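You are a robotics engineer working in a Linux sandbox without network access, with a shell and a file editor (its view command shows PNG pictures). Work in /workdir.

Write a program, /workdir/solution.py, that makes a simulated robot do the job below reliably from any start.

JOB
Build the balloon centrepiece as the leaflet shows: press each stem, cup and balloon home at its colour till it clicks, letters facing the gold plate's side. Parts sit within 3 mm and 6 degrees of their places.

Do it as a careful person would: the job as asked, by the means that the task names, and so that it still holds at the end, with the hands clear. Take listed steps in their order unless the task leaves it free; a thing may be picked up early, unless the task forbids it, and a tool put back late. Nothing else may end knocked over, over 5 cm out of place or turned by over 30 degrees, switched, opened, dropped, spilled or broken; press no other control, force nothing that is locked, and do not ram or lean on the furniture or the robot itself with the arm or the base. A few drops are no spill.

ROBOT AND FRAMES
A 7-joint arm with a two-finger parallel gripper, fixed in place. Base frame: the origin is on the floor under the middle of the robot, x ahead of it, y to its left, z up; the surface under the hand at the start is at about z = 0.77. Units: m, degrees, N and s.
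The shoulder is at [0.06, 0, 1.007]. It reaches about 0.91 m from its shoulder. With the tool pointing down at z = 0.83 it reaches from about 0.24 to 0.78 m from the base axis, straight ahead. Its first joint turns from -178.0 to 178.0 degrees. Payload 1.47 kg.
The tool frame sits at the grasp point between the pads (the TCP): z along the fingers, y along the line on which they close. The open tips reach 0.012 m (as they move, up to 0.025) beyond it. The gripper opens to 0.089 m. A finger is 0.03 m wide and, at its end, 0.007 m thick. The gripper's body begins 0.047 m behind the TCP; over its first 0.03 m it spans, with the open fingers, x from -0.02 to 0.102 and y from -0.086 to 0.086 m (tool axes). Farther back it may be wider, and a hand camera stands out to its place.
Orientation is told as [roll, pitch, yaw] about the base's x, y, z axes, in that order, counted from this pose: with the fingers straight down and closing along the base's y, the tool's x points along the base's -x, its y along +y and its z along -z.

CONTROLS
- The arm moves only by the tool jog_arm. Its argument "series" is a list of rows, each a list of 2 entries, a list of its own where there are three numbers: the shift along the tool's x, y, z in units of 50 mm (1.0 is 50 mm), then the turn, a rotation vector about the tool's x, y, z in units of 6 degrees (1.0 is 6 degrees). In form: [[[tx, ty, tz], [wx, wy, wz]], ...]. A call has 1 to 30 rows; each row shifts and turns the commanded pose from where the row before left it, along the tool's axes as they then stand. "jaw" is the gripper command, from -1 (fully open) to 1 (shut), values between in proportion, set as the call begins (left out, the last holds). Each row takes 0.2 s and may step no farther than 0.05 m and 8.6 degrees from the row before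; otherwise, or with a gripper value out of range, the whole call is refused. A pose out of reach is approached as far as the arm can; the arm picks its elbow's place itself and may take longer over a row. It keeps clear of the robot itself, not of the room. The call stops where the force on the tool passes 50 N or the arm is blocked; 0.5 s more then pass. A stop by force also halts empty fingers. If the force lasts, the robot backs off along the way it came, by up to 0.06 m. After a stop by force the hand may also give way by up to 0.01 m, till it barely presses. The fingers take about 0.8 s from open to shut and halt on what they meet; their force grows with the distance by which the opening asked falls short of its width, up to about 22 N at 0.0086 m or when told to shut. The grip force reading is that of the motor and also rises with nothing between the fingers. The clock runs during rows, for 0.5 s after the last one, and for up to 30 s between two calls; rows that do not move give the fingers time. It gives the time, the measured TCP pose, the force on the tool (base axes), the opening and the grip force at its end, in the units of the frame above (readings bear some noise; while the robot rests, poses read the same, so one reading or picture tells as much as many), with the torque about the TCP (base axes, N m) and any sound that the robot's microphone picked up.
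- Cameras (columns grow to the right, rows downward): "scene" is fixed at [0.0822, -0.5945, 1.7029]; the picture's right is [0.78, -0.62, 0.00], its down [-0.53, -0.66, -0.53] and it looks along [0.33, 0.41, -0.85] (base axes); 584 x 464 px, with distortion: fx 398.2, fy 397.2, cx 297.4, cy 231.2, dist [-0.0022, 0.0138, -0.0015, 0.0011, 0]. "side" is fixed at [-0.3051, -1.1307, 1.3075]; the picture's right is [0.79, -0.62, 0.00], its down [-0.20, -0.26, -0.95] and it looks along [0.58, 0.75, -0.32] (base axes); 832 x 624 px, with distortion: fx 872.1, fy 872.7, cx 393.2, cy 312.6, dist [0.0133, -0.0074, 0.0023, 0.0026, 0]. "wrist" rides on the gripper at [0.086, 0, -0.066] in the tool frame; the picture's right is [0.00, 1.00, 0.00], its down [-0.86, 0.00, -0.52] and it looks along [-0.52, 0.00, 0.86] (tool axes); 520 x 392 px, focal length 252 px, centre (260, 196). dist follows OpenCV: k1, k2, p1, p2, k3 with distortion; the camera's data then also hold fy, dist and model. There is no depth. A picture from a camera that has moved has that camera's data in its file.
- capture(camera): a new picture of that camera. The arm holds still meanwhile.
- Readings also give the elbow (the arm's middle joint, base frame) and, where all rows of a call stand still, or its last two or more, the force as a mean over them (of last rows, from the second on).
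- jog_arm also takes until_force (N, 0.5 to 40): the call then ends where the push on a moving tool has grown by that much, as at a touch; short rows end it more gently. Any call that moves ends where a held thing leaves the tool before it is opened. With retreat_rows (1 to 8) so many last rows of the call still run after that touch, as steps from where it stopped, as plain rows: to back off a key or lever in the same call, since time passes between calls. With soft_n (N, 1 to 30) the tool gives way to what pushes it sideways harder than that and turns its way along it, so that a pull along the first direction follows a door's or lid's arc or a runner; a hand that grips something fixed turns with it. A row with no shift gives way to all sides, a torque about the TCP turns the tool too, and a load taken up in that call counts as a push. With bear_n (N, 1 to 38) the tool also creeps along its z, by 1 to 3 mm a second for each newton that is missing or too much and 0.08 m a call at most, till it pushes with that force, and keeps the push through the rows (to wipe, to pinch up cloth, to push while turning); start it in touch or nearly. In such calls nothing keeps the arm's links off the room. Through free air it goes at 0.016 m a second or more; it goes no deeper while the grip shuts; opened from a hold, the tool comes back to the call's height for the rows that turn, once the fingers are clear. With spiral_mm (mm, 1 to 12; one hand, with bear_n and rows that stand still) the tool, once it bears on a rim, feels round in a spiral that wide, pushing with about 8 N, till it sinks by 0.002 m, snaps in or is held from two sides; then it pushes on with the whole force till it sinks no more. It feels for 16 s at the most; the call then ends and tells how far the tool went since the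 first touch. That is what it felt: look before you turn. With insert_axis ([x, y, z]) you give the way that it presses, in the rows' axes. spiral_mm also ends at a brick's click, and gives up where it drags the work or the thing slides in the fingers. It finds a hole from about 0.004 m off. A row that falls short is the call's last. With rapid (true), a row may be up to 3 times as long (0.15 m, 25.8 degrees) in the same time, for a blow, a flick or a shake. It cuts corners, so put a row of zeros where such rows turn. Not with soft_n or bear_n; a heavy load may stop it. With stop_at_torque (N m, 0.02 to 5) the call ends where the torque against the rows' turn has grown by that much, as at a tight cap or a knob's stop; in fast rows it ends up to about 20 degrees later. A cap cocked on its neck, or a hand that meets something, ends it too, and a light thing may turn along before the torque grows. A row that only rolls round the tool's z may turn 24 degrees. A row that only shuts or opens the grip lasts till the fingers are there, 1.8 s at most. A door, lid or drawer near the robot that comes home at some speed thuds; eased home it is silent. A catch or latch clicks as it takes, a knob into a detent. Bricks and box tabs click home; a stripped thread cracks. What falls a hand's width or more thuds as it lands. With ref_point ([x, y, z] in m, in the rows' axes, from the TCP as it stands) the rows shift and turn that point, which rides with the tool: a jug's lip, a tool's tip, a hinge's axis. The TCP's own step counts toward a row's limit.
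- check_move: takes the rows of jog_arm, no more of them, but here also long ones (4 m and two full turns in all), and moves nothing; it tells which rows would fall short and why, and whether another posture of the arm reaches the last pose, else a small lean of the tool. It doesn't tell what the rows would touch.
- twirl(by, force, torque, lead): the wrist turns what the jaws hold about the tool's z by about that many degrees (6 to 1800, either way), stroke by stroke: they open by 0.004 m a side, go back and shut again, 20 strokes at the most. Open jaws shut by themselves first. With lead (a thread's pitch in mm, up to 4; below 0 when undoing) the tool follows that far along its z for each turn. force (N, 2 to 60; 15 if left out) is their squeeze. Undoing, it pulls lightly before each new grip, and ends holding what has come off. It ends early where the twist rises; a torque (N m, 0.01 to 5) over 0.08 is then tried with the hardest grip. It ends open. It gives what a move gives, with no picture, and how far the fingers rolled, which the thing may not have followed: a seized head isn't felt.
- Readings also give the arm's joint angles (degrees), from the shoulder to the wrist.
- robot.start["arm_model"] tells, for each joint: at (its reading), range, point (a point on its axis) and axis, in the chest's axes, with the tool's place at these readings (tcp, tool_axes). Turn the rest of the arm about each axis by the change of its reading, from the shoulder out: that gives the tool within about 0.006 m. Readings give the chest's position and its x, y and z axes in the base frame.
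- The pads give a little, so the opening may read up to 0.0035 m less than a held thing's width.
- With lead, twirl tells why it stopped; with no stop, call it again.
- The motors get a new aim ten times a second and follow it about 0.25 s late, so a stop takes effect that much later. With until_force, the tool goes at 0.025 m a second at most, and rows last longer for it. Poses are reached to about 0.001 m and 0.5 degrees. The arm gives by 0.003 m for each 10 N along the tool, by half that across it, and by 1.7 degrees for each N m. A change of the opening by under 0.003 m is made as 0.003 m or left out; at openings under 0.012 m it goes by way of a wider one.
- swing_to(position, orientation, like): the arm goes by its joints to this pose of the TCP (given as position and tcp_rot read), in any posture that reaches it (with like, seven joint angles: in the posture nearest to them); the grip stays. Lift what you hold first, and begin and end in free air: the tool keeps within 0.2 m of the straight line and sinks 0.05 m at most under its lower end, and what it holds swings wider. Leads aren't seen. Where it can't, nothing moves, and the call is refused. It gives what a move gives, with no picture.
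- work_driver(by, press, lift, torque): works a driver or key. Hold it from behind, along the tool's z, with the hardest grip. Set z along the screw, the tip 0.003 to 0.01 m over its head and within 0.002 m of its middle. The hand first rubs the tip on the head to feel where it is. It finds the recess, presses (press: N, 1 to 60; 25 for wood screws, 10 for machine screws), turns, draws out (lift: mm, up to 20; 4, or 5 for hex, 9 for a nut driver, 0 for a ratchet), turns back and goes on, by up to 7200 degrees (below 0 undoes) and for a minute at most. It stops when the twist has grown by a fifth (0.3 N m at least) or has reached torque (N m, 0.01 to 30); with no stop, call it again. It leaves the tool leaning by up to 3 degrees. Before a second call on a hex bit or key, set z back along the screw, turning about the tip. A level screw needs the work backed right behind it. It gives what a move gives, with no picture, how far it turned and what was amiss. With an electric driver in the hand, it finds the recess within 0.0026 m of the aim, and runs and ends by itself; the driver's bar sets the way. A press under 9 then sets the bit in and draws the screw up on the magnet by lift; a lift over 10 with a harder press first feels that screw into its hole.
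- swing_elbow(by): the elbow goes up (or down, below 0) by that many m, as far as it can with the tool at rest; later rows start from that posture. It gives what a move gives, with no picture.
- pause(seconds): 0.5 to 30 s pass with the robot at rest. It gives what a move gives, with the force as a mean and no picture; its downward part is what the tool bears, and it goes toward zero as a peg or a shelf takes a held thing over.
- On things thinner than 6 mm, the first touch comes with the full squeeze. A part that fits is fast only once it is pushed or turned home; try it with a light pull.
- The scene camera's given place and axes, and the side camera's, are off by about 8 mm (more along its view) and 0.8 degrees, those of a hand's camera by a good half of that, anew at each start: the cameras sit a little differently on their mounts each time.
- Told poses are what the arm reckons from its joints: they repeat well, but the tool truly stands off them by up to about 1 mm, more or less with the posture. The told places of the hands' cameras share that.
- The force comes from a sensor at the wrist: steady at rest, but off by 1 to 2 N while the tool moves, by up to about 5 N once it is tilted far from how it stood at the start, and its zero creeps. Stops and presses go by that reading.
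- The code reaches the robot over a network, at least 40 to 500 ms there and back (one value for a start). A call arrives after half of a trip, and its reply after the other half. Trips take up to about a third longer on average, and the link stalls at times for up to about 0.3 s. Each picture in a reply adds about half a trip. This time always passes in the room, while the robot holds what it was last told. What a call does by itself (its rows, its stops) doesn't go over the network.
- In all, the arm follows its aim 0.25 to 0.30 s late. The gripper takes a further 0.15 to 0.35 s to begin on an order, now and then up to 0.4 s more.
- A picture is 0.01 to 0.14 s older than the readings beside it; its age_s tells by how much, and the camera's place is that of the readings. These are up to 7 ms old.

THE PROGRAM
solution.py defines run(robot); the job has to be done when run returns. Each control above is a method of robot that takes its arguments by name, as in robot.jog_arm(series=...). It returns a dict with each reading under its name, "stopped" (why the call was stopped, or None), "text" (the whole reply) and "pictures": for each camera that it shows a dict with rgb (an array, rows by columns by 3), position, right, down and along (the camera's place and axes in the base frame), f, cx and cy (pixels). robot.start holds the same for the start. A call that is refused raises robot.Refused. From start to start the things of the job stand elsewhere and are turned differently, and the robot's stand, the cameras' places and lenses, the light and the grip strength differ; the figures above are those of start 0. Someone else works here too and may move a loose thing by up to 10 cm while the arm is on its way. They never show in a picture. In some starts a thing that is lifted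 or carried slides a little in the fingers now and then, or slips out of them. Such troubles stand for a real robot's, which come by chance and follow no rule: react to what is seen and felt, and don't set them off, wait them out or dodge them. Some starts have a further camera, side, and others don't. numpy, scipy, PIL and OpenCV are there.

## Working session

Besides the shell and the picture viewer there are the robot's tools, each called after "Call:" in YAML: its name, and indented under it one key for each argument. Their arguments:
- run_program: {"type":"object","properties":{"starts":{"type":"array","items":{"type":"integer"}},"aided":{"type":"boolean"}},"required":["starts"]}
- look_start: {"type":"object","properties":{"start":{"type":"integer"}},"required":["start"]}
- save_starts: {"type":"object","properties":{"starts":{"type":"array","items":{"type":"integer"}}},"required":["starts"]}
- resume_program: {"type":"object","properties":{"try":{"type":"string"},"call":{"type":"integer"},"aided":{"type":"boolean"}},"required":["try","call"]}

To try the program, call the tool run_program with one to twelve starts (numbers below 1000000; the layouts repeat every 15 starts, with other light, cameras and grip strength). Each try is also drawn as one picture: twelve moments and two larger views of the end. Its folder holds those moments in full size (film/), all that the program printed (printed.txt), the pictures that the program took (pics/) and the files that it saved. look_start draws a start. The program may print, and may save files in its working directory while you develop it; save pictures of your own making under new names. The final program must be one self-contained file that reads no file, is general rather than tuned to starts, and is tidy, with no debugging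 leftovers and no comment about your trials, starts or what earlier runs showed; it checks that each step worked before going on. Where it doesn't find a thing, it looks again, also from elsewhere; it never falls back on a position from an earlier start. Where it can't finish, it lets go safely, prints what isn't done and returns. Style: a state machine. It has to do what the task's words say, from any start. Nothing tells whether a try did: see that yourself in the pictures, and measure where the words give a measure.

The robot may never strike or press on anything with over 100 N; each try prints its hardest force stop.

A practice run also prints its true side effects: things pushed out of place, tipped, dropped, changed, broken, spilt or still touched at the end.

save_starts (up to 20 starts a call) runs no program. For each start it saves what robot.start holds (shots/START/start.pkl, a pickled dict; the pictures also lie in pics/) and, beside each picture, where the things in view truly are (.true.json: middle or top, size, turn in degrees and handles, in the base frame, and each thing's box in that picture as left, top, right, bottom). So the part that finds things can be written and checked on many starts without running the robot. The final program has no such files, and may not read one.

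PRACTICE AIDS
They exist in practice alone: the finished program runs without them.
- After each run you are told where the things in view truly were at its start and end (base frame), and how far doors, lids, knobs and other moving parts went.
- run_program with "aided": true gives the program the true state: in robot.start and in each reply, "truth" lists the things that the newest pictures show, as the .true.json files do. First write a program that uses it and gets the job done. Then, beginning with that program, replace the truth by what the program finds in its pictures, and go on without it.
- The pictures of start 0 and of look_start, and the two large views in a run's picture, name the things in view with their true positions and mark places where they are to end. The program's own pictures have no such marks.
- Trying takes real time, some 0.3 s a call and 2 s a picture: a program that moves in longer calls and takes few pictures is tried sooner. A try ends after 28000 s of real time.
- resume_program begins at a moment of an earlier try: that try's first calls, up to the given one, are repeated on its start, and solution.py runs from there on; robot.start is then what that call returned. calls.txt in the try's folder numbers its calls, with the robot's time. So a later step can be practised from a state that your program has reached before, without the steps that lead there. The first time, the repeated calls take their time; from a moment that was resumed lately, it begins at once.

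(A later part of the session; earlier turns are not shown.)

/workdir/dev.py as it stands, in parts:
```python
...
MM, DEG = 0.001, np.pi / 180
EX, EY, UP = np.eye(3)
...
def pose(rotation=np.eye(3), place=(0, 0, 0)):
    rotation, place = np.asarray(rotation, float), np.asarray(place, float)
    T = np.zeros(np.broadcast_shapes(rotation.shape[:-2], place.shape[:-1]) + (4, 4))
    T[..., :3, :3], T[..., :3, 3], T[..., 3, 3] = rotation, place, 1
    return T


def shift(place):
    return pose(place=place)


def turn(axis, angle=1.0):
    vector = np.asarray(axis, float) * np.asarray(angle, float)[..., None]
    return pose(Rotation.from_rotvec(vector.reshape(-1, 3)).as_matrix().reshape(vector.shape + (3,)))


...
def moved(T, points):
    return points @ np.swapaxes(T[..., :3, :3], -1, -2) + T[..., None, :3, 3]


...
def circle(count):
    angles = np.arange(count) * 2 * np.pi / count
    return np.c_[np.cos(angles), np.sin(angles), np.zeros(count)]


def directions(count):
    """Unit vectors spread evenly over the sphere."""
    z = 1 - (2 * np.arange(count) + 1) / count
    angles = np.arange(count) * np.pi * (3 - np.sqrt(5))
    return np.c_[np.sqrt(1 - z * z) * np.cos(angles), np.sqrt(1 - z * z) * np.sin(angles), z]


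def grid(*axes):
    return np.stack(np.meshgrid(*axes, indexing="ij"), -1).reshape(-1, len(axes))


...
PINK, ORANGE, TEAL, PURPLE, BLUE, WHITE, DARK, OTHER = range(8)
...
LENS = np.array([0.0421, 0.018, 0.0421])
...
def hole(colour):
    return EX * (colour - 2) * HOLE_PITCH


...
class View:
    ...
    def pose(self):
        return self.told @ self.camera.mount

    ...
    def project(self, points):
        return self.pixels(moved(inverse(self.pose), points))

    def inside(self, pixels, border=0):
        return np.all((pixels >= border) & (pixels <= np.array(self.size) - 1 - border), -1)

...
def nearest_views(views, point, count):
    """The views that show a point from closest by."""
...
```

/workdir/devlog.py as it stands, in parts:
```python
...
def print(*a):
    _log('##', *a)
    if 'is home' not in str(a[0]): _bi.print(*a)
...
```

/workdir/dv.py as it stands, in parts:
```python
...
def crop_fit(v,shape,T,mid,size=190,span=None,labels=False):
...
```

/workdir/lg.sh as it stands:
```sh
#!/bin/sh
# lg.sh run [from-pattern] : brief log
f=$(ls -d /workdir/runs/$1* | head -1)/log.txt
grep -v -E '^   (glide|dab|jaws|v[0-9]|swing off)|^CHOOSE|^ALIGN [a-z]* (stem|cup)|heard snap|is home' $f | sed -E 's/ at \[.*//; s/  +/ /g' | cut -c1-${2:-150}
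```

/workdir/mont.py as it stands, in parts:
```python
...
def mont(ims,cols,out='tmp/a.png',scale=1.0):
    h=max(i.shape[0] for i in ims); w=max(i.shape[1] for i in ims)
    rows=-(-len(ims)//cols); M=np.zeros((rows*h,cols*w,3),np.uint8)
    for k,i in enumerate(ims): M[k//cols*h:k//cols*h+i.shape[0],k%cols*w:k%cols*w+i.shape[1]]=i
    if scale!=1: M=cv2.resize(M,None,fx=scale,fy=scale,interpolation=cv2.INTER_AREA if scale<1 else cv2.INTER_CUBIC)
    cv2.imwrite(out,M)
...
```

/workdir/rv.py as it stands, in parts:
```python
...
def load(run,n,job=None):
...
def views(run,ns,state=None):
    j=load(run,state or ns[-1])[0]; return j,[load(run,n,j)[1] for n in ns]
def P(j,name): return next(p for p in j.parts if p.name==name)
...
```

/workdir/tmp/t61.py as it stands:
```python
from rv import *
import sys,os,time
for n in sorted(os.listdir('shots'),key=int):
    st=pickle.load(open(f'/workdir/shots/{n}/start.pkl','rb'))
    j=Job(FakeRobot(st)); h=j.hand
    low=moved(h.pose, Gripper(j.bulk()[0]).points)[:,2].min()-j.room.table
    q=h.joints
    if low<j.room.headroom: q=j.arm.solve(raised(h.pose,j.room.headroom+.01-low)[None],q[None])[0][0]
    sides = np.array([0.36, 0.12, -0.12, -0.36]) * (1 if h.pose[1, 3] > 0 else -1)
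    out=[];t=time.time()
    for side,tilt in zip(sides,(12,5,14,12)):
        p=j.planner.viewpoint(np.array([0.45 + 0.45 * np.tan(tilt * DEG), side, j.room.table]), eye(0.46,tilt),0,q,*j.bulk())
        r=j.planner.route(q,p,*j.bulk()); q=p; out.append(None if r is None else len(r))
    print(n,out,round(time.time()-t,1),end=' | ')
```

```bash
cd /workdir && cat dv.py mont.py; cat tmp/bench.py; ./lg.sh 024_start13007 150 | head -40
```

```text
# development helpers
import pickle,glob,sys,time
from dev import *
np.set_printoptions(precision=2,suppress=True,linewidth=200)
def load_views(pattern,camera):
    vs=[]
    for f in sorted(glob.glob(pattern),key=lambda s:s[-6:]):
        o=pickle.load(open(f,'rb'))
        if 'pictures' in o and 'wrist' in o['pictures'] and 'pose' in o:
            v=View(o['pictures']['wrist'],camera); v.name=f.split('/')[-1][:-4]; v.o=o; vs.append(v)
    return vs
def draw(view,items,scale=3,crop=None,labels=False):
    im=(np.clip(view.rgb,0,1)*255).astype(np.uint8)[:,:,::-1]
    if labels: im=np.array([[180,105,255],[0,120,255],[160,160,0],[160,0,120],[255,60,0],[255,255,255],[0,0,0],[110,130,130]],np.uint8)[view.label]
    im=cv2.resize(np.ascontiguousarray(im),None,fx=scale,fy=scale,interpolation=cv2.INTER_CUBIC if not labels else cv2.INTER_NEAREST)
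    for shape,T in items:
        tv=inverse(view.pose)@T; P,N,C,_=outline(shape,tv,view)
        if len(P):
            for u in view.pixels(moved(tv,P)):
                cv2.circle(im,tuple(np.rint((u+.5)*scale-.5).astype(int).tolist()),0 if scale<3 else 1,(0,255,0),-1)
    if crop is not None:
        c=((view.project(crop[0][None])[0]+.5)*scale).astype(int); h=crop[1]
        im=cv2.copyMakeBorder(im,h,h,h,h,0); c=np.clip(c,0,[im.shape[1]-2*h-1,im.shape[0]-2*h-1]); im=im[c[1]:c[1]+2*h,c[0]:c[0]+2*h].copy()
    return im
def truth_axes(t):
    """candidate rotations from yaw (heading of local x) and tilt"""
    return t['centre'],t['yaw'],t['tilt']
def weight_pose(T):
    t=T['balloon weight']; return shift(np.array(t['centre'])+UP*0.017)@turn(UP,t['yaw']*DEG)
STARTS=(0,1,2,4,6,8,10,12,14)
def load_start(s,calib=True):
    cam=Camera()
    if s: vs=load_views(f'/workdir/runs/012_start{s}/[hwsb][0-9]*.pkl',cam); T=pickle.load(open(f'/workdir/runs/012_start{s}/T.pkl','rb'))
    else:
        vs=load_views('/workdir/runs/004_start0/[wsb][0-9]*.pkl',cam); T={t['name']:t for v in vs for t in v.o['truth']}
    W=None
    if calib: W,=calibrate(cam,[(DISCS,weight_pose(T),spread([.02,.02,.002],[.001,.001,.05]))],vs,0.014)
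    return cam,vs,T,W
def truth_guesses(t,off):
    # local x has heading yaw; z has the given tilt
    out=[]; y=t['yaw']*DEG
    for el in np.arange(-85,86,5)*DEG:
        x=np.array([np.cos(y)*np.cos(el),np.sin(y)*np.cos(el),np.sin(el)])
        u=unit(UP-x*x[2]); v=np.cross(x,u); c=np.cos(t['tilt']*DEG)/u[2]
        if abs(c)>1.001: continue
        for sg in (1,-1):
            z=u*c+v*sg*np.sqrt(max(0,1-c*c)); out.append(pose(np.c_[x,np.cross(z,x),z],np.array(t['centre'])+z*off))
    return out
def crop_fit(v,shape,T,mid,size=190,span=None,labels=False):
    tv=inverse(v.pose)@T; P,N,C,_=outline(shape,tv,v); c=v.project(mid[None])[0]
    d=(mid-v.pose[:3,3])@v.pose[:3,2]; half=span*v.focal/d; k=size/2/half
    M=np.array([[k,0,size/2-k*c[0]],[0,k,size/2-k*c[1]]])
    src=(np.clip(v.rgb,0,1)*255).astype(np.uint8)[:,:,::-1].copy()
    if labels: src=np.array([[180,105,255],[0,120,255],[160,160,0],[160,0,120],[255,60,0],[255,255,255],[0,0,0],[110,130,130]],np.uint8)[v.label]
    im=cv2.warpAffine(src,M,(size,size),flags=cv2.INTER_CUBIC)
    if len(P):
        px=v.pixels(moved(tv,P)); g,h=find_edges(v,px,N,C,2)
        hid=v.camera.room.screens.hide(v.pose[:3,3],moved(T,P)) if v.camera.room else np.zeros(len(P),bool)
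        for u,gg,hh,h2 in zip(px,g,h,hid):
            u=np.rint(M@np.r_[u,1]).astype(int); col=(255,255,0) if h2 else (0,255,0) if abs(gg)<1 else (255,128,0) if hh else (0,0,255)
            cv2.circle(im,tuple(u.tolist()),1,col,-1)
    cv2.putText(im,getattr(v,'name',''),(2,10),0,.4,(255,255,255),1)
    return im
import sys,pickle,cv2,numpy as np,glob
def load(f):
    if f.endswith('.pkl'):
        o=pickle.load(open(f,'rb')); p=o['pictures'] if 'pictures' in o else {'x':o}
        return list(p.values())[0]['rgb'][:,:,::-1].copy()
    return cv2.imread(f)
def mont(ims,cols,out='tmp/a.png',scale=1.0):
    h=max(i.shape[0] for i in ims); w=max(i.shape[1] for i in ims)
    rows=-(-len(ims)//cols); M=np.zeros((rows*h,cols*w,3),np.uint8)
    for k,i in enumerate(ims): M[k//cols*h:k//cols*h+i.shape[0],k%cols*w:k%cols*w+i.shape[1]]=i
    if scale!=1: M=cv2.resize(M,None,fx=scale,fy=scale,interpolation=cv2.INTER_AREA if scale<1 else cv2.INTER_CUBIC)
    cv2.imwrite(out,M)
if __name__=='__main__':
    cols=int(sys.argv[1]); sc=float(sys.argv[2]); ims=[]
    for f in sys.argv[3:]:
        i=load(f); cv2.putText(i,f.split('/')[-1][:-4],(3,14),0,0.5,(0,0,255),1); ims.append(i)
    mont(ims,cols,scale=sc)
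import sys,os; os.environ['OMP_NUM_THREADS']=os.environ['OPENBLAS_NUM_THREADS']='1'; sys.path.insert(0,'/workdir')
from rv import *
import dev, multiprocessing as mp
cv2.setNumThreads(1)
NM={Kind.STEM:'balloon stem',Kind.CUP:'balloon cup',Kind.BALLOON:'foil balloon'}; OFF={Kind.STEM:0,Kind.CUP:.018,Kind.BALLOON:.012}
def err(p,T,truth):
    t=truth[f'{COLOURS[p.colour]} {NM[p.kind]}']; return (T[:3,3]-T[:3,2]*OFF[p.kind]-t['centre'])*1e3, np.arccos(min(1,T[2,2]))/DEG-t['tilt']
def one(run):
    t0=time.process_time(); j,vs=views(run,list(range(1,18)),18); truth={}
    for v in vs: truth.update(v.truth)
    for p in j.parts: p.pose=None; p.mounted=False
    j.camera.mount=np.eye(4)
    W=calibrate(j.camera,j.room.weight,vs[:4],0.014); W=calibrate(j.camera,W,vs,0.01); j.room.table=W[2,3]-WEIGHT_SIZE[2]; j.room.place_weight(W)
    r=find_parts(j.parts,[],vs,np.r_[TABLE_LOW,j.room.table+.002],np.r_[TABLE_HIGH,j.room.table+.16],j.room); t1=time.process_time()-t0
    def rep(r):
        s=''; E=[]
        for p in j.parts:
            if p not in r: s+='  -- '; continue
            e,a=err(p,r[p][0],truth); bad=norm(e)>3 or abs(a)>5; E.append(e if not bad else e*np.nan); s+=f" {r[p][2]*100:3.0f}{'!' if bad else ' '}"
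        return s+f' | mean {np.nanmean(E,0).round(1)} rms {np.sqrt(np.nanmean(np.square(E))):.2f}'
    out=f'{run[-7:]:8}'+rep(r)+f' {t1:.0f}s'
    if 'b' in sys.argv:
        for p in r: p.pose,p.covariance=r[p][:2]
        good=[p for p in r if r[p][2]>.6]
        Ts=calibrate(j.camera,[(DISCS,W,spread([0.02,0.02,0.002],[0.001,0.001,0.05]))]+[(p.shape,p.pose,spread(3*MM,5*DEG)) for p in good],vs,0.003)
        j.room.table=Ts[0][2,3]-WEIGHT_SIZE[2]; j.room.place_weight(Ts[0])
        r={p:resting(p,p.pose,spread(3*MM,10*DEG),nearest_views(vs,p.pose[:3,3],6),j.room) for p in r}
        out+='\n        '+rep(r)+f' {time.process_time()-t0-t1:.0f}s table {j.room.table:.4f}'
    return out
if __name__=='__main__':
    runs=[f'018_start{s}' for s in (0,2,3,5,6,7,8,9,10,11,12,13)]+['015_start1','016_start4']
    with mp.Pool(2) as P_:
        for o in P_.imap(one,runs): print(o,flush=True)
SURVEY t0 cpu0
 weight True share 0.96
 found pink stem 0.85 [620.5 404.3 785.8] err[-1.5 0.3 0.8] tilt 96.9/94
 found orange stem 0.87 [656.5 270.3 830.6] err[-0.5 0.3 -0.4] tilt 0.0/0
 found teal stem 0.96 [656.7 430.2 852.3] err[-0.3 0.2 -0.7] tilt 0.1/0
 found purple stem 0.97 [656.5 350.2 830.5] err[-0.5 0.2 -0.5] tilt 0.1/0
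 found blue stem 0.95 [604.4 275. 784.7] err[-0.6 -0. -0.3] tilt 94.2/94
 found pink cup 0.93 [531. 290.8 791.9] err[-0.2 0.6 1.5] tilt 82.4/81
 found orange cup 0.85 [554. 465. 786.5] err[0.1 0.8 0.5] tilt 89.8/90
 found teal cup 0.90 [547.2 209.9 783.9] err[-1.1 0.2 1.2] tilt 81.5/81
 found purple cup 0.91 [535.7 397. 791.3] err[-0.8 0.4 -0.2] tilt 68.9/68
 found blue cup 0.79 [566.5 350.2 813.9] err[-0.5 0.2 -0.1] tilt 0.2/0
 found pink balloon 0.82 [ 690.4 -240.7 844.2] err[0.9 2.2 0.2] tilt 2.5/8
 found orange balloon --
 found teal balloon 0.91 [ 826. -400.4 788.2] err[-1.1 0.2 0.4] tilt 90.6/90
 found purple balloon 0.87 [ 504.5 -247.8 843.8] err[-0.6 0.2 -0.2] tilt 0.4/0
 found blue balloon 0.83 [ 655.3 -265.2 819. ] err[-0.8 0.3 1.1] tilt 105.0/105
 mount [-1. 0.8 -1.9 0. -0.1 -0.1] table 0.7697 bounds [ 407.5 947.5 -427.5 554.5] 5
FIND orange balloon t103 cpu19
 found orange balloon --
 found orange balloon --
 found orange balloon --
 found orange balloon --
 found orange balloon --
 found orange balloon --
 found orange balloon --
 found orange balloon --
 found orange balloon --
 found orange balloon --
## find: the orange balloon is not to be found
RECOVER orange balloon t378 cpu28
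 move teal stem direct=True c0.2 w10 phi30 psi0 pick30 cam+ parttilt0
PICK teal stem t378 cpu29
 recheck teal stem True 0.96 err[-1. -0.1 -0. ] tilt 0.1/0
SEAT teal stem t396 cpu29
 weight True share 0.98
 inhand [0.03] shift[0. 0. 0.] turn[-0. -0. 0.] before err[-0.1 -0.3 -0.7] tilt 0.1/0 after err[-0.1 -0.3 -0.7] tilt 0.1/0
 insert teal stem True calls 3
PRESS teal stem t413 cpu29
 move purple stem direct=True c0.1 w10 phi15 psi0 pick15 cam+ parttilt0
```

```bash
cd /workdir && cat > tmp/t62.py <<'E'
from rv import *
j,vs=views('024_start13007',list(range(1,18)),18)
print(j.camera.gains)
p=P(j,'orange balloon'); T=shift([0.506,-0.348,0.844])@turn(UP,-89*DEG)
near=nearest_views(vs,T[:3,3],6)
mont([crop_fit(v,p.shape,T,T[:3,3],260,0.09,l) for l in (False,True) for v in near],6)
for v in near:
    px=v.project(moved(T,directions(300)*LENS*0.8)).astype(int); px=px[v.inside(px)]
    hsv=cv2.cvtColor(v.rgb,cv2.COLOR_RGB2HSV)[px[:,1],px[:,0]]
    print(v.name,np.percentile(hsv,[20,50,80],axis=0).T.round(2).tolist(),np.percentile(v.warmth[px[:,1],px[:,0]],[20,50,80]))
E
python3 tmp/t62.py
```

```text
[0.99 1.   1.01]
v14 [[21.2, 24.84, 26.2], [0.8, 0.9, 0.94], [0.4, 0.45, 0.47]] [-1.32  1.75  3.  ]
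v15 [[21.99, 23.92, 26.04], [0.63, 0.87, 0.93], [0.41, 0.45, 0.48]] [-0.52  1.45  3.6 ]
v17 [[17.97, 19.72, 22.17], [0.85, 0.93, 0.96], [0.29, 0.33, 0.39]] [-2.31 -1.1   0.87]
v1 [[19.83, 21.99, 23.72], [0.79, 0.9, 0.94], [0.35, 0.4, 0.43]] [-1.11  0.15  1.12]
v16 [[16.69, 18.43, 21.36], [0.84, 0.93, 0.98], [0.28, 0.31, 0.38]] [-2.44 -1.42  0.28]
v2 [[19.82, 21.77, 25.11], [0.76, 0.89, 0.94], [0.35, 0.4, 0.45]] [-1.35  0.01  2.88]
```

View /workdir/tmp/a.png

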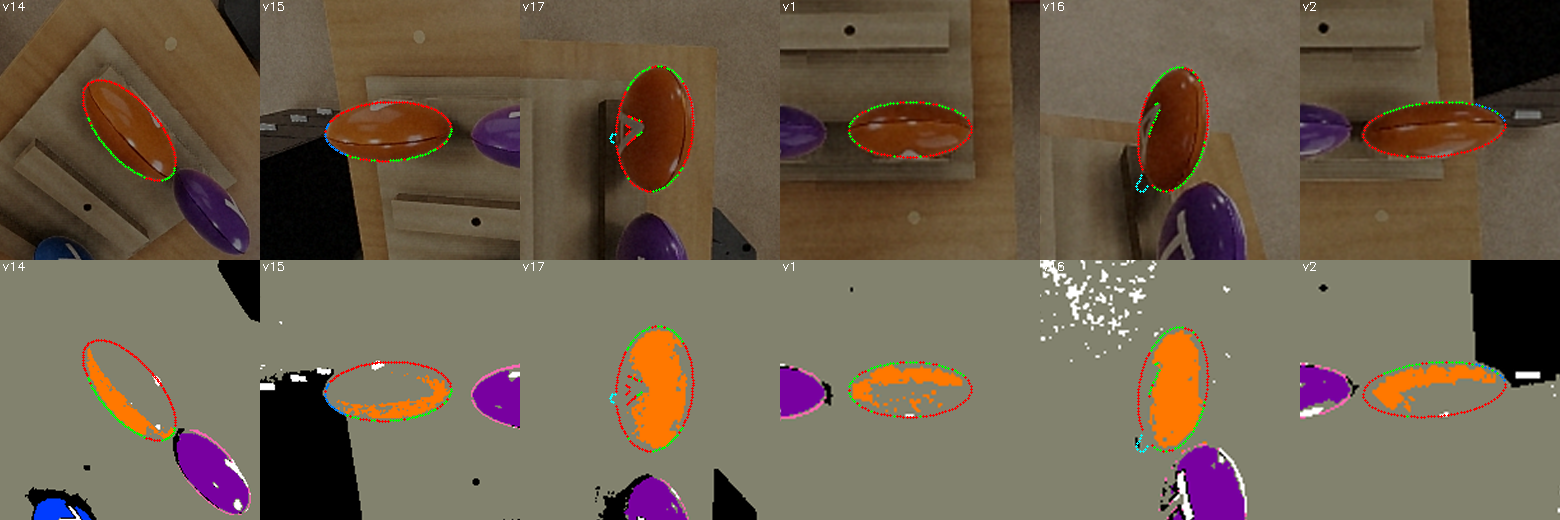

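```bash
cd /workdir && ls runs | tr '\n' ' '; cat > tmp/t63.py <<'E'
from rv import *
import os
runs=[f'018_start{s}' for s in (0,2,3,5,6,7,8,9,10,11,12,13)]+['015_start1','016_start4']+[r for r in sorted(os.listdir('runs')) if r[:3] in('023','024') and os.path.exists(f'runs/{r}/v018.pkl')]
for run in runs:
    j,vs=views(run,list(range(1,18)),18); W=j.room.weight
    wp=moved(W, grid(np.linspace(-0.17, 0.17, 30), [-0.026, 0.026], [0]))
    dp=moved(W, np.vstack([circle(16)*r for r in (.009,.0105)])+hole(ORANGE))
    wh=[];di=[];wo=[];mx=[];dw=[]
    for v in vs:
        hsv=cv2.cvtColor(v.rgb,cv2.COLOR_RGB2HSV)
        px=v.project(wp); px=px[v.inside(px)].astype(int)
        if len(px)>20: wh.append(np.median(hsv[px[:,1],px[:,0],2]))
        px=v.project(dp); px=np.rint(px[v.inside(px)]).astype(int)
        if len(px)>20 and norm(v.pose[:3,3]-dp[0])<.36: di.append(np.r_[np.median(hsv[px[:,1],px[:,0]],0),np.median(v.warmth[px[:,1],px[:,0]])])
        m=(hsv[...,1]>.45)&(hsv[...,0]>20)&(hsv[...,0]<45)&(hsv[...,2]>.25)
        wo.append(np.r_[np.median(hsv[m],0),np.median(v.warmth[m])]); mx.append(np.percentile(v.raw.max(2),99.99))
    print(f'{run:15}',j.camera.gains,'white',np.percentile(wh,[0,50,100]),'disc',np.median(di,0),'wood',np.median(wo,0),'max',np.percentile(mx,[50,100]))
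E
python3 tmp/t63.py
```

```text
002_start0 003_start0 004_start0 005_start0 006_start0 007_start0 008_start0 009_start0 010_start0 011_start0 012_start1 012_start10 012_start12 012_start14 012_start2 012_start4 012_start6 012_start8 013_start0 014_start0 015_start0 015_start1 016_start2 016_start3 016_start4 016_start5 017_start4 018_start0 018_start10 018_start11 018_start12 018_start13 018_start2 018_start3 018_start5 018_start6 018_start7 018_start8 018_start9 019_start13 020_start13 021_start6 022_start6 023_start1013 023_start2009 024_start10009 024_start11017 024_start12012 024_start13007 024_start14019 024_start3003 024_start4010 024_start5023 024_start6010 024_start7011 024_start8010 024_start9001 018_start0      [1.01 0.99 1.  ] white [0.79 0.87 0.93] disc [22.87  0.84  0.8  -4.3 ] wood [30.88  0.56  0.71  6.87] max [255. 255.]
018_start2      [0.99 1.01 1.01] white [0.11 0.81 0.87] disc [22.47  0.81  0.78 -4.55] wood [30.47  0.56  0.69  6.47] max [235. 255.]
018_start3      [1.03 1.   0.96] white [0.74 0.81 0.87] disc [19.67  0.81  0.76 -7.39] wood [28.21  0.57  0.69  4.75] max [237. 255.]
018_start5      [0.99 1.   1.01] white [0.77 0.85 0.95] disc [22.83  0.85  0.74 -4.26] wood [29.25  0.58  0.66  7.06] max [243. 255.]
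018_start6      [1.02 1.01 0.97] white [0.7  0.74 0.84] disc [19.02  0.81  0.66 -6.64] wood [28.15  0.57  0.63  6.19] max [214. 250.]
018_start7      [1.02 1.   0.97] white [0.76 0.82 0.87] disc [22.1   0.83  0.77 -4.91] wood [30.36  0.57  0.68  6.4 ] max [227.62 255.  ]
018_start8      [1.01 1.   1.  ] white [0.14 0.82 0.89] disc [22.51  0.84  0.78 -4.87] wood [31.06  0.59  0.71  6.51] max [249.62 255.  ]
018_start9      [1.01 1.   0.98] white [0.09 0.81 0.85] disc [21.38  0.84  0.78 -6.04] wood [27.9   0.58  0.65  5.43] max [243. 255.]
018_start10     [1.   1.01 0.99] white [0.12 0.8  0.84] disc [20.09  0.86  0.72 -7.04] wood [27.47  0.6   0.63  4.62] max [239.62 255.  ]
018_start11     [0.99 1.   1.01] white [0.58 0.87 0.95] disc [21.43  0.86  0.79 -6.42] wood [30.9   0.56  0.76  6.49] max [255. 255.]
018_start12     [0.99 1.   1.01] white [0.14 0.83 0.94] disc [21.64  0.85  0.81 -6.45] wood [28.61  0.59  0.71  4.58] max [255. 255.]
018_start13     [0.99 1.   1.01] white [0.75 0.84 0.94] disc [21.99  0.83  0.79 -5.28] wood [30.45  0.58  0.73  6.26] max [252. 255.]
015_start1      [1.01 1.   0.99] white [0.13 0.82 0.94] disc [24.98  0.85  0.87 -3.01] wood [30.43  0.58  0.73  6.48] max [254.62 255.  ]
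016_start4      [0.98 1.   1.02] white [0.12 0.81 0.94] disc [20.1   0.74  0.76 -6.3 ] wood [28.15  0.6   0.67  4.47] max [254. 255.]
023_start1013   [1.   1.01 0.99] white [0.12 0.82 0.9 ] disc [21.92  0.83  0.79 -5.26] wood [30.57  0.57  0.68  6.4 ] max [243. 255.]
023_start2009   [0.98 1.01 1.01] white [0.15 0.91 0.98] disc [22.7   0.83  0.88 -5.31] wood [30.85  0.57  0.78  5.88] max [255. 255.]
024_start11017  [1.01 1.   0.99] white [0.74 0.83 0.92] disc [23.51  0.86  0.8  -4.02] wood [31.79  0.57  0.73  8.05] max [255. 255.]
024_start12012  [1. 1. 1.] white [0.09 0.75 0.83] disc [21.9   0.82  0.69 -4.55] wood [28.25  0.61  0.59  5.39] max [219.   238.62]
024_start13007  [0.99 1.   1.01] white [0.04 0.44 0.47] disc [21.72  0.88  0.41 -0.86] wood [30.61  0.59  0.38 11.32] max [146.   157.62]
024_start14019  [1.   1.01 1.  ] white [0.13 0.81 0.9 ] disc [22.52  0.84  0.8  -4.78] wood [29.88  0.57  0.71  5.27] max [255. 255.]
024_start3003   [1. 1. 1.] white [0.86 1.   1.  ] disc [24.29  0.83  0.98 -4.01] wood [31.02  0.58  0.83  6.21] max [255. 255.]
024_start4010   [0.99 1.   1.01] white [0.85 0.97 1.  ] disc [26.61  0.82  0.9  -1.51] wood [31.71  0.57  0.79  7.02] max [255. 255.]
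024_start5023   [1.02 1.   0.98] white [0.81 0.88 0.93] disc [22.12  0.82  0.84 -5.28] wood [30.72  0.55  0.76  6.17] max [248. 255.]
024_start6010   [0.97 1.   1.04] white [0.17 0.76 0.85] disc [21.17  0.89  0.7  -6.09] wood [28.1   0.61  0.62  5.37] max [244. 255.]
024_start7011   [0.98 1.01 1.02] white [0.81 0.88 0.97] disc [22.83  0.84  0.84 -5.09] wood [33.17  0.56  0.78  8.71] max [255. 255.]
024_start8010   [1.07 0.99 0.95] white [0.78 0.84 0.88] disc [20.61  0.85  0.74 -6.06] wood [29.57  0.57  0.7   5.47] max [255. 255.]
024_start9001   [1.01 1.   0.98] white [0.14 0.79 0.84] disc [22.64  0.84  0.77 -4.78] wood [30.28  0.59  0.69  6.29] max [238.62 255.  ]
```

```bash
cd /workdir && cat > tmp/t64.py <<'E'
from rv import *
import os
ims=[]
for n in sorted(os.listdir('shots'),key=int):
    if int(n)<15: continue
    st=pickle.load(open(f'/workdir/shots/{n}/start.pkl','rb'))
    o=''
    for cam in ('wrist','scene'):
        rgb=st['pictures'][cam]['rgb']; hsv=cv2.cvtColor(rgb.astype(np.float32)/255,cv2.COLOR_RGB2HSV)
        m=(hsv[...,1]>.45)&(hsv[...,0]>20)&(hsv[...,0]<45)&(hsv[...,2]>.12)
        o+=f' {cam} {np.median(hsv[m],0)} {m.mean():.2f}'
    print(n,o)
    im=st['pictures']['wrist']['rgb'][:,:,::-1].copy(); cv2.putText(im,n,(3,24),0,1,(0,0,255),2); ims.append(im)
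mont(ims,6,scale=.5)
E
python3 tmp/t64.py
```

```text
10009  wrist [30.    0.54  0.73] 0.38 scene [28.78  0.57  0.62] 0.29
13007  wrist [29.55  0.59  0.38] 0.34 scene [28.75  0.6   0.62] 0.22
20000  wrist [31.07  0.61  0.73] 0.56 scene [30.94  0.59  0.79] 0.31
20001  wrist [32.78  0.55  0.8 ] 0.42 scene [30.31  0.58  0.68] 0.26
20002  wrist [33.16  0.57  0.75] 0.34 scene [30.42  0.63  0.56] 0.34
20003  wrist [30.81  0.55  0.78] 0.42 scene [31.46  0.57  0.68] 0.24
20004  wrist [30.29  0.56  0.76] 0.33 scene [29.05  0.58  0.7 ] 0.22
20005  wrist [27.55  0.55  0.69] 0.40 scene [25.95  0.55  0.62] 0.19
20006  wrist [33.64  0.54  0.87] 0.44 scene [30.27  0.6   0.73] 0.30
20007  wrist [27.47  0.6   0.6 ] 0.40 scene [28.99  0.58  0.56] 0.20
20008  wrist [30.    0.57  0.76] 0.53 scene [27.16  0.6   0.56] 0.29
20009  wrist [30.89  0.56  0.72] 0.48 scene [33.75  0.52  0.69] 0.24
20010  wrist [30.6   0.54  0.75] 0.43 scene [27.95  0.56  0.68] 0.20
20011  wrist [27.08  0.61  0.66] 0.48 scene [26.47  0.59  0.62] 0.33
20012  wrist [33.6   0.52  0.73] 0.21 scene [29.7   0.55  0.73] 0.23
20013  wrist [30.    0.53  0.69] 0.34 scene [26.09  0.55  0.81] 0.18
20014  wrist [30.65  0.58  0.59] 0.34 scene [30.32  0.6   0.58] 0.27
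20015  wrist [33.03  0.52  0.73] 0.40 scene [28.7   0.55  0.64] 0.25
20016  wrist [29.7   0.59  0.71] 0.58 scene [27.57  0.58  0.49] 0.31
20017  wrist [30.99  0.6   0.59] 0.55 scene [33.64  0.55  0.7 ] 0.22
20018  wrist [29.07  0.53  0.71] 0.45 scene [29.67  0.5   0.71] 0.11
20019  wrist [30.95  0.55  0.85] 0.43 scene [30.    0.61  0.68] 0.27
```

View /workdir/tmp/a.png

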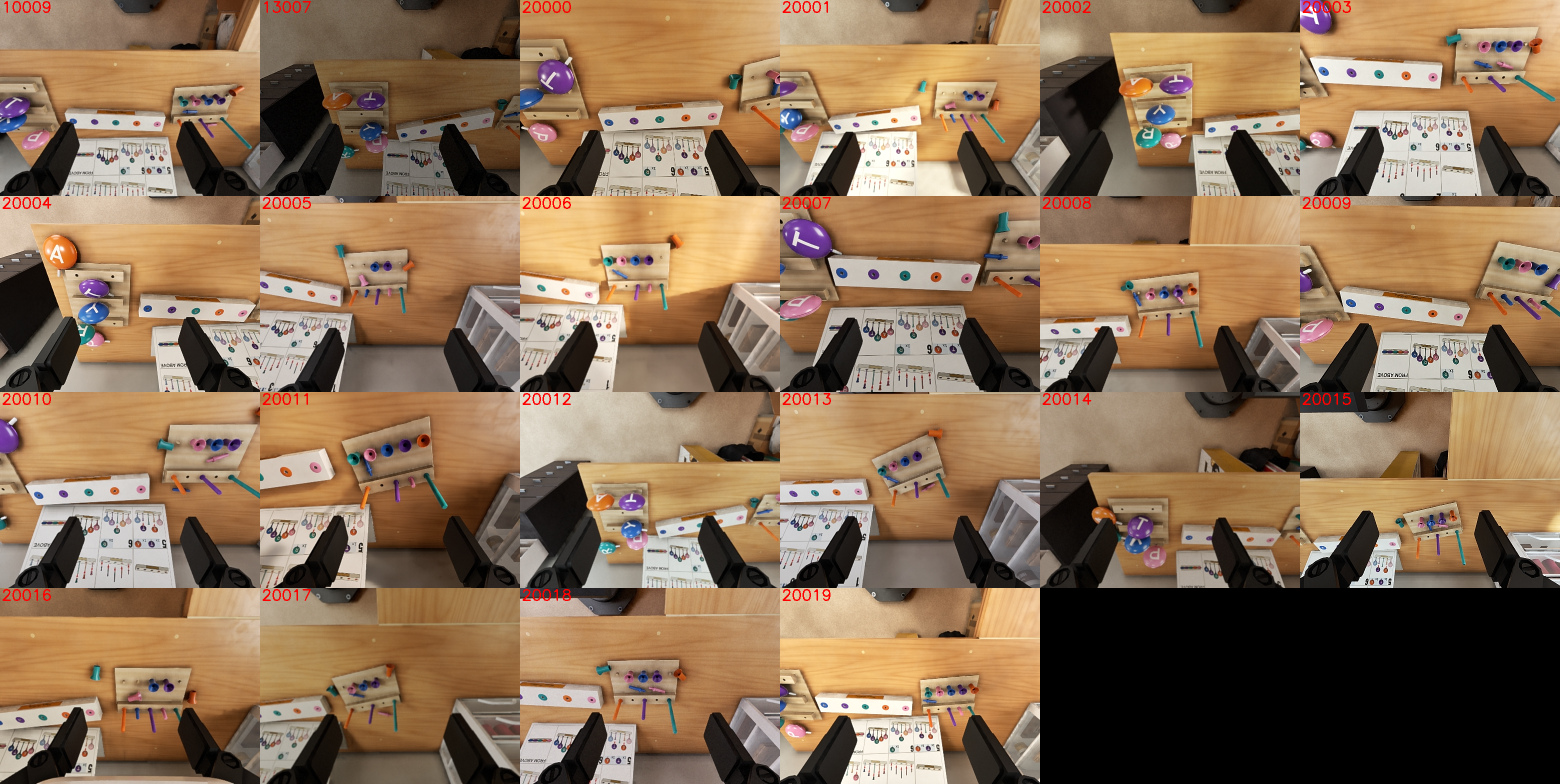

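Call:
save_starts:
  starts: [20020,20021,20022,20023,20024,20025,20026,20027,20028,20029,20030,20031,20032,20033,20034,20035,20036,20037,20038,20039]

```text
shots/20020: start.pkl, pics/000_scene.true.json, pics/000_wrist.true.json, pics/000_side.true.json
shots/20021: start.pkl, pics/000_scene.true.json, pics/000_wrist.true.json, pics/000_side.true.json
shots/20022: start.pkl, pics/000_scene.true.json, pics/000_wrist.true.json, pics/000_side.true.json
shots/20023: start.pkl, pics/000_scene.true.json, pics/000_wrist.true.json, pics/000_side.true.json
shots/20024: start.pkl, pics/000_scene.true.json, pics/000_wrist.true.json, pics/000_side.true.json
shots/20025: start.pkl, pics/000_scene.true.json, pics/000_wrist.true.json, pics/000_side.true.json
shots/20026: start.pkl, pics/000_scene.true.json, pics/000_wrist.true.json, pics/000_side.true.json
shots/20027: start.pkl, pics/000_scene.true.json, pics/000_wrist.true.json, pics/000_side.true.json
shots/20028: start.pkl, pics/000_scene.true.json, pics/000_wrist.true.json, pics/000_side.true.json
shots/20029: start.pkl, pics/000_scene.true.json, pics/000_wrist.true.json, pics/000_side.true.json
shots/20030: start.pkl, pics/000_scene.true.json, pics/000_wrist.true.json, pics/000_side.true.json
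shots/20031: start.pkl, pics/000_scene.true.json, pics/000_wrist.true.json, pics/000_side.true.json
shots/20032: start.pkl, pics/000_scene.true.json, pics/000_wrist.true.json, pics/000_side.true.json
shots/20033: start.pkl, pics/000_scene.true.json, pics/000_wrist.true.json, pics/000_side.true.json
shots/20034: start.pkl, pics/000_scene.true.json, pics/000_wrist.true.json, pics/000_side.true.json
shots/20035: start.pkl, pics/000_scene.true.json, pics/000_wrist.true.json, pics/000_side.true.json
shots/20036: start.pkl, pics/000_scene.true.json, pics/000_wrist.true.json, pics/000_side.true.json
shots/20037: start.pkl, pics/000_scene.true.json, pics/000_wrist.true.json, pics/000_side.true.json
shots/20038: start.pkl, pics/000_scene.true.json, pics/000_wrist.true.json, pics/000_side.true.json
shots/20039: start.pkl, pics/000_scene.true.json, pics/000_wrist.true.json, pics/000_side.true.json
```

Call:
save_starts:
  starts: [20040,20041,20042,20043,20044,20045,20046,20047,20048,20049,20050,20051,20052,20053,20054,20055,20056,20057,20058,20059]

```text
shots/20040: start.pkl, pics/000_scene.true.json, pics/000_wrist.true.json, pics/000_side.true.json
shots/20041: start.pkl, pics/000_scene.true.json, pics/000_wrist.true.json, pics/000_side.true.json
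shots/20042: start.pkl, pics/000_scene.true.json, pics/000_wrist.true.json, pics/000_side.true.json
shots/20043: start.pkl, pics/000_scene.true.json, pics/000_wrist.true.json, pics/000_side.true.json
shots/20044: start.pkl, pics/000_scene.true.json, pics/000_wrist.true.json, pics/000_side.true.json
shots/20045: start.pkl, pics/000_scene.true.json, pics/000_wrist.true.json, pics/000_side.true.json
shots/20046: start.pkl, pics/000_scene.true.json, pics/000_wrist.true.json, pics/000_side.true.json
shots/20047: start.pkl, pics/000_scene.true.json, pics/000_wrist.true.json, pics/000_side.true.json
shots/20048: start.pkl, pics/000_scene.true.json, pics/000_wrist.true.json, pics/000_side.true.json
shots/20049: start.pkl, pics/000_scene.true.json, pics/000_wrist.true.json, pics/000_side.true.json
shots/20050: start.pkl, pics/000_scene.true.json, pics/000_wrist.true.json, pics/000_side.true.json
shots/20051: start.pkl, pics/000_scene.true.json, pics/000_wrist.true.json, pics/000_side.true.json
shots/20052: start.pkl, pics/000_scene.true.json, pics/000_wrist.true.json, pics/000_side.true.json
shots/20053: start.pkl, pics/000_scene.true.json, pics/000_wrist.true.json, pics/000_side.true.json
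shots/20054: start.pkl, pics/000_scene.true.json, pics/000_wrist.true.json, pics/000_side.true.json
shots/20055: start.pkl, pics/000_scene.true.json, pics/000_wrist.true.json, pics/000_side.true.json
shots/20056: start.pkl, pics/000_scene.true.json, pics/000_wrist.true.json, pics/000_side.true.json
shots/20057: start.pkl, pics/000_scene.true.json, pics/000_wrist.true.json, pics/000_side.true.json
shots/20058: start.pkl, pics/000_scene.true.json, pics/000_wrist.true.json, pics/000_side.true.json
shots/20059: start.pkl, pics/000_scene.true.json, pics/000_wrist.true.json, pics/000_side.true.json
```

Call:
save_starts:
  starts: [20060,20061,20062,20063,20064,20065,20066,20067,20068,20069,20070,20071,20072,20073,20074,20075,20076,20077,20078,20079]

```text
shots/20060: start.pkl, pics/000_scene.true.json, pics/000_wrist.true.json, pics/000_side.true.json
shots/20061: start.pkl, pics/000_scene.true.json, pics/000_wrist.true.json, pics/000_side.true.json
shots/20062: start.pkl, pics/000_scene.true.json, pics/000_wrist.true.json, pics/000_side.true.json
shots/20063: start.pkl, pics/000_scene.true.json, pics/000_wrist.true.json, pics/000_side.true.json
shots/20064: start.pkl, pics/000_scene.true.json, pics/000_wrist.true.json, pics/000_side.true.json
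shots/20065: start.pkl, pics/000_scene.true.json, pics/000_wrist.true.json, pics/000_side.true.json
shots/20066: start.pkl, pics/000_scene.true.json, pics/000_wrist.true.json, pics/000_side.true.json
shots/20067: start.pkl, pics/000_scene.true.json, pics/000_wrist.true.json, pics/000_side.true.json
shots/20068: start.pkl, pics/000_scene.true.json, pics/000_wrist.true.json, pics/000_side.true.json
shots/20069: start.pkl, pics/000_scene.true.json, pics/000_wrist.true.json, pics/000_side.true.json
shots/20070: start.pkl, pics/000_scene.true.json, pics/000_wrist.true.json, pics/000_side.true.json
shots/20071: start.pkl, pics/000_scene.true.json, pics/000_wrist.true.json, pics/000_side.true.json
shots/20072: start.pkl, pics/000_scene.true.json, pics/000_wrist.true.json, pics/000_side.true.json
shots/20073: start.pkl, pics/000_scene.true.json, pics/000_wrist.true.json, pics/000_side.true.json
shots/20074: start.pkl, pics/000_scene.true.json, pics/000_wrist.true.json, pics/000_side.true.json
shots/20075: start.pkl, pics/000_scene.true.json, pics/000_wrist.true.json, pics/000_side.true.json
shots/20076: start.pkl, pics/000_scene.true.json, pics/000_wrist.true.json, pics/000_side.true.json
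shots/20077: start.pkl, pics/000_scene.true.json, pics/000_wrist.true.json, pics/000_side.true.json
shots/20078: start.pkl, pics/000_scene.true.json, pics/000_wrist.true.json, pics/000_side.true.json
shots/20079: start.pkl, pics/000_scene.true.json, pics/000_wrist.true.json, pics/000_side.true.json
```

```bash
cd /workdir && cat > tmp/t64.py <<'E'
from rv import *
import os
ims=[];o=''
for n in sorted(os.listdir('shots'),key=int):
    if int(n)<20020: continue
    st=pickle.load(open(f'/workdir/shots/{n}/start.pkl','rb'))
    rgb=st['pictures']['wrist']['rgb']; hsv=cv2.cvtColor(rgb.astype(np.float32)/255,cv2.COLOR_RGB2HSV)
    m=(hsv[...,1]>.45)&(hsv[...,0]>20)&(hsv[...,0]<45)&(hsv[...,2]>.12)
    a=np.median(hsv[m],0); o+=f'{n[-2:]}:{a[0]:.0f}/{a[2]:.2f} '
    im=st['pictures']['wrist']['rgb'][:,:,::-1].copy(); cv2.putText(im,n,(3,34),0,1.3,(0,0,255),3); ims.append(im)
print(o); mont(ims,8,scale=.38)
E
python3 tmp/t64.py; python3 tmp/t61.py | tr '|' '\n' | grep -c . ;  python3 tmp/t61.py | tr '|' '\n' | grep None
```

```text
20:31/0.73 21:29/0.73 22:32/0.79 23:29/0.69 24:28/0.80 25:30/0.69 26:29/0.70 27:33/0.73 28:31/0.65 29:31/0.81 30:32/0.68 31:27/0.73 32:29/0.83 33:30/0.63 34:27/0.59 35:28/0.57 36:28/0.75 37:30/0.83 38:30/0.59 39:31/0.78 40:29/0.73 41:31/0.75 42:31/0.78 43:28/0.57 44:30/0.70 45:31/0.66 46:29/0.68 47:31/0.67 48:29/0.66 49:31/0.87 50:28/0.73 51:32/0.80 52:27/0.63 53:30/0.84 54:30/0.76 55:30/0.75 56:30/0.69 57:29/0.71 58:34/0.88 59:32/0.83 60:31/0.71 61:33/0.90 62:30/0.75 63:33/0.73 64:30/0.65 65:32/0.72 66:32/0.60 67:30/0.69 68:29/0.76 69:30/0.80 70:28/0.56 71:31/0.69 72:31/0.81 73:31/0.73 74:30/0.77 75:31/0.72 76:30/0.75 77:30/0.67 78:29/0.75 79:28/0.59 
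98
```

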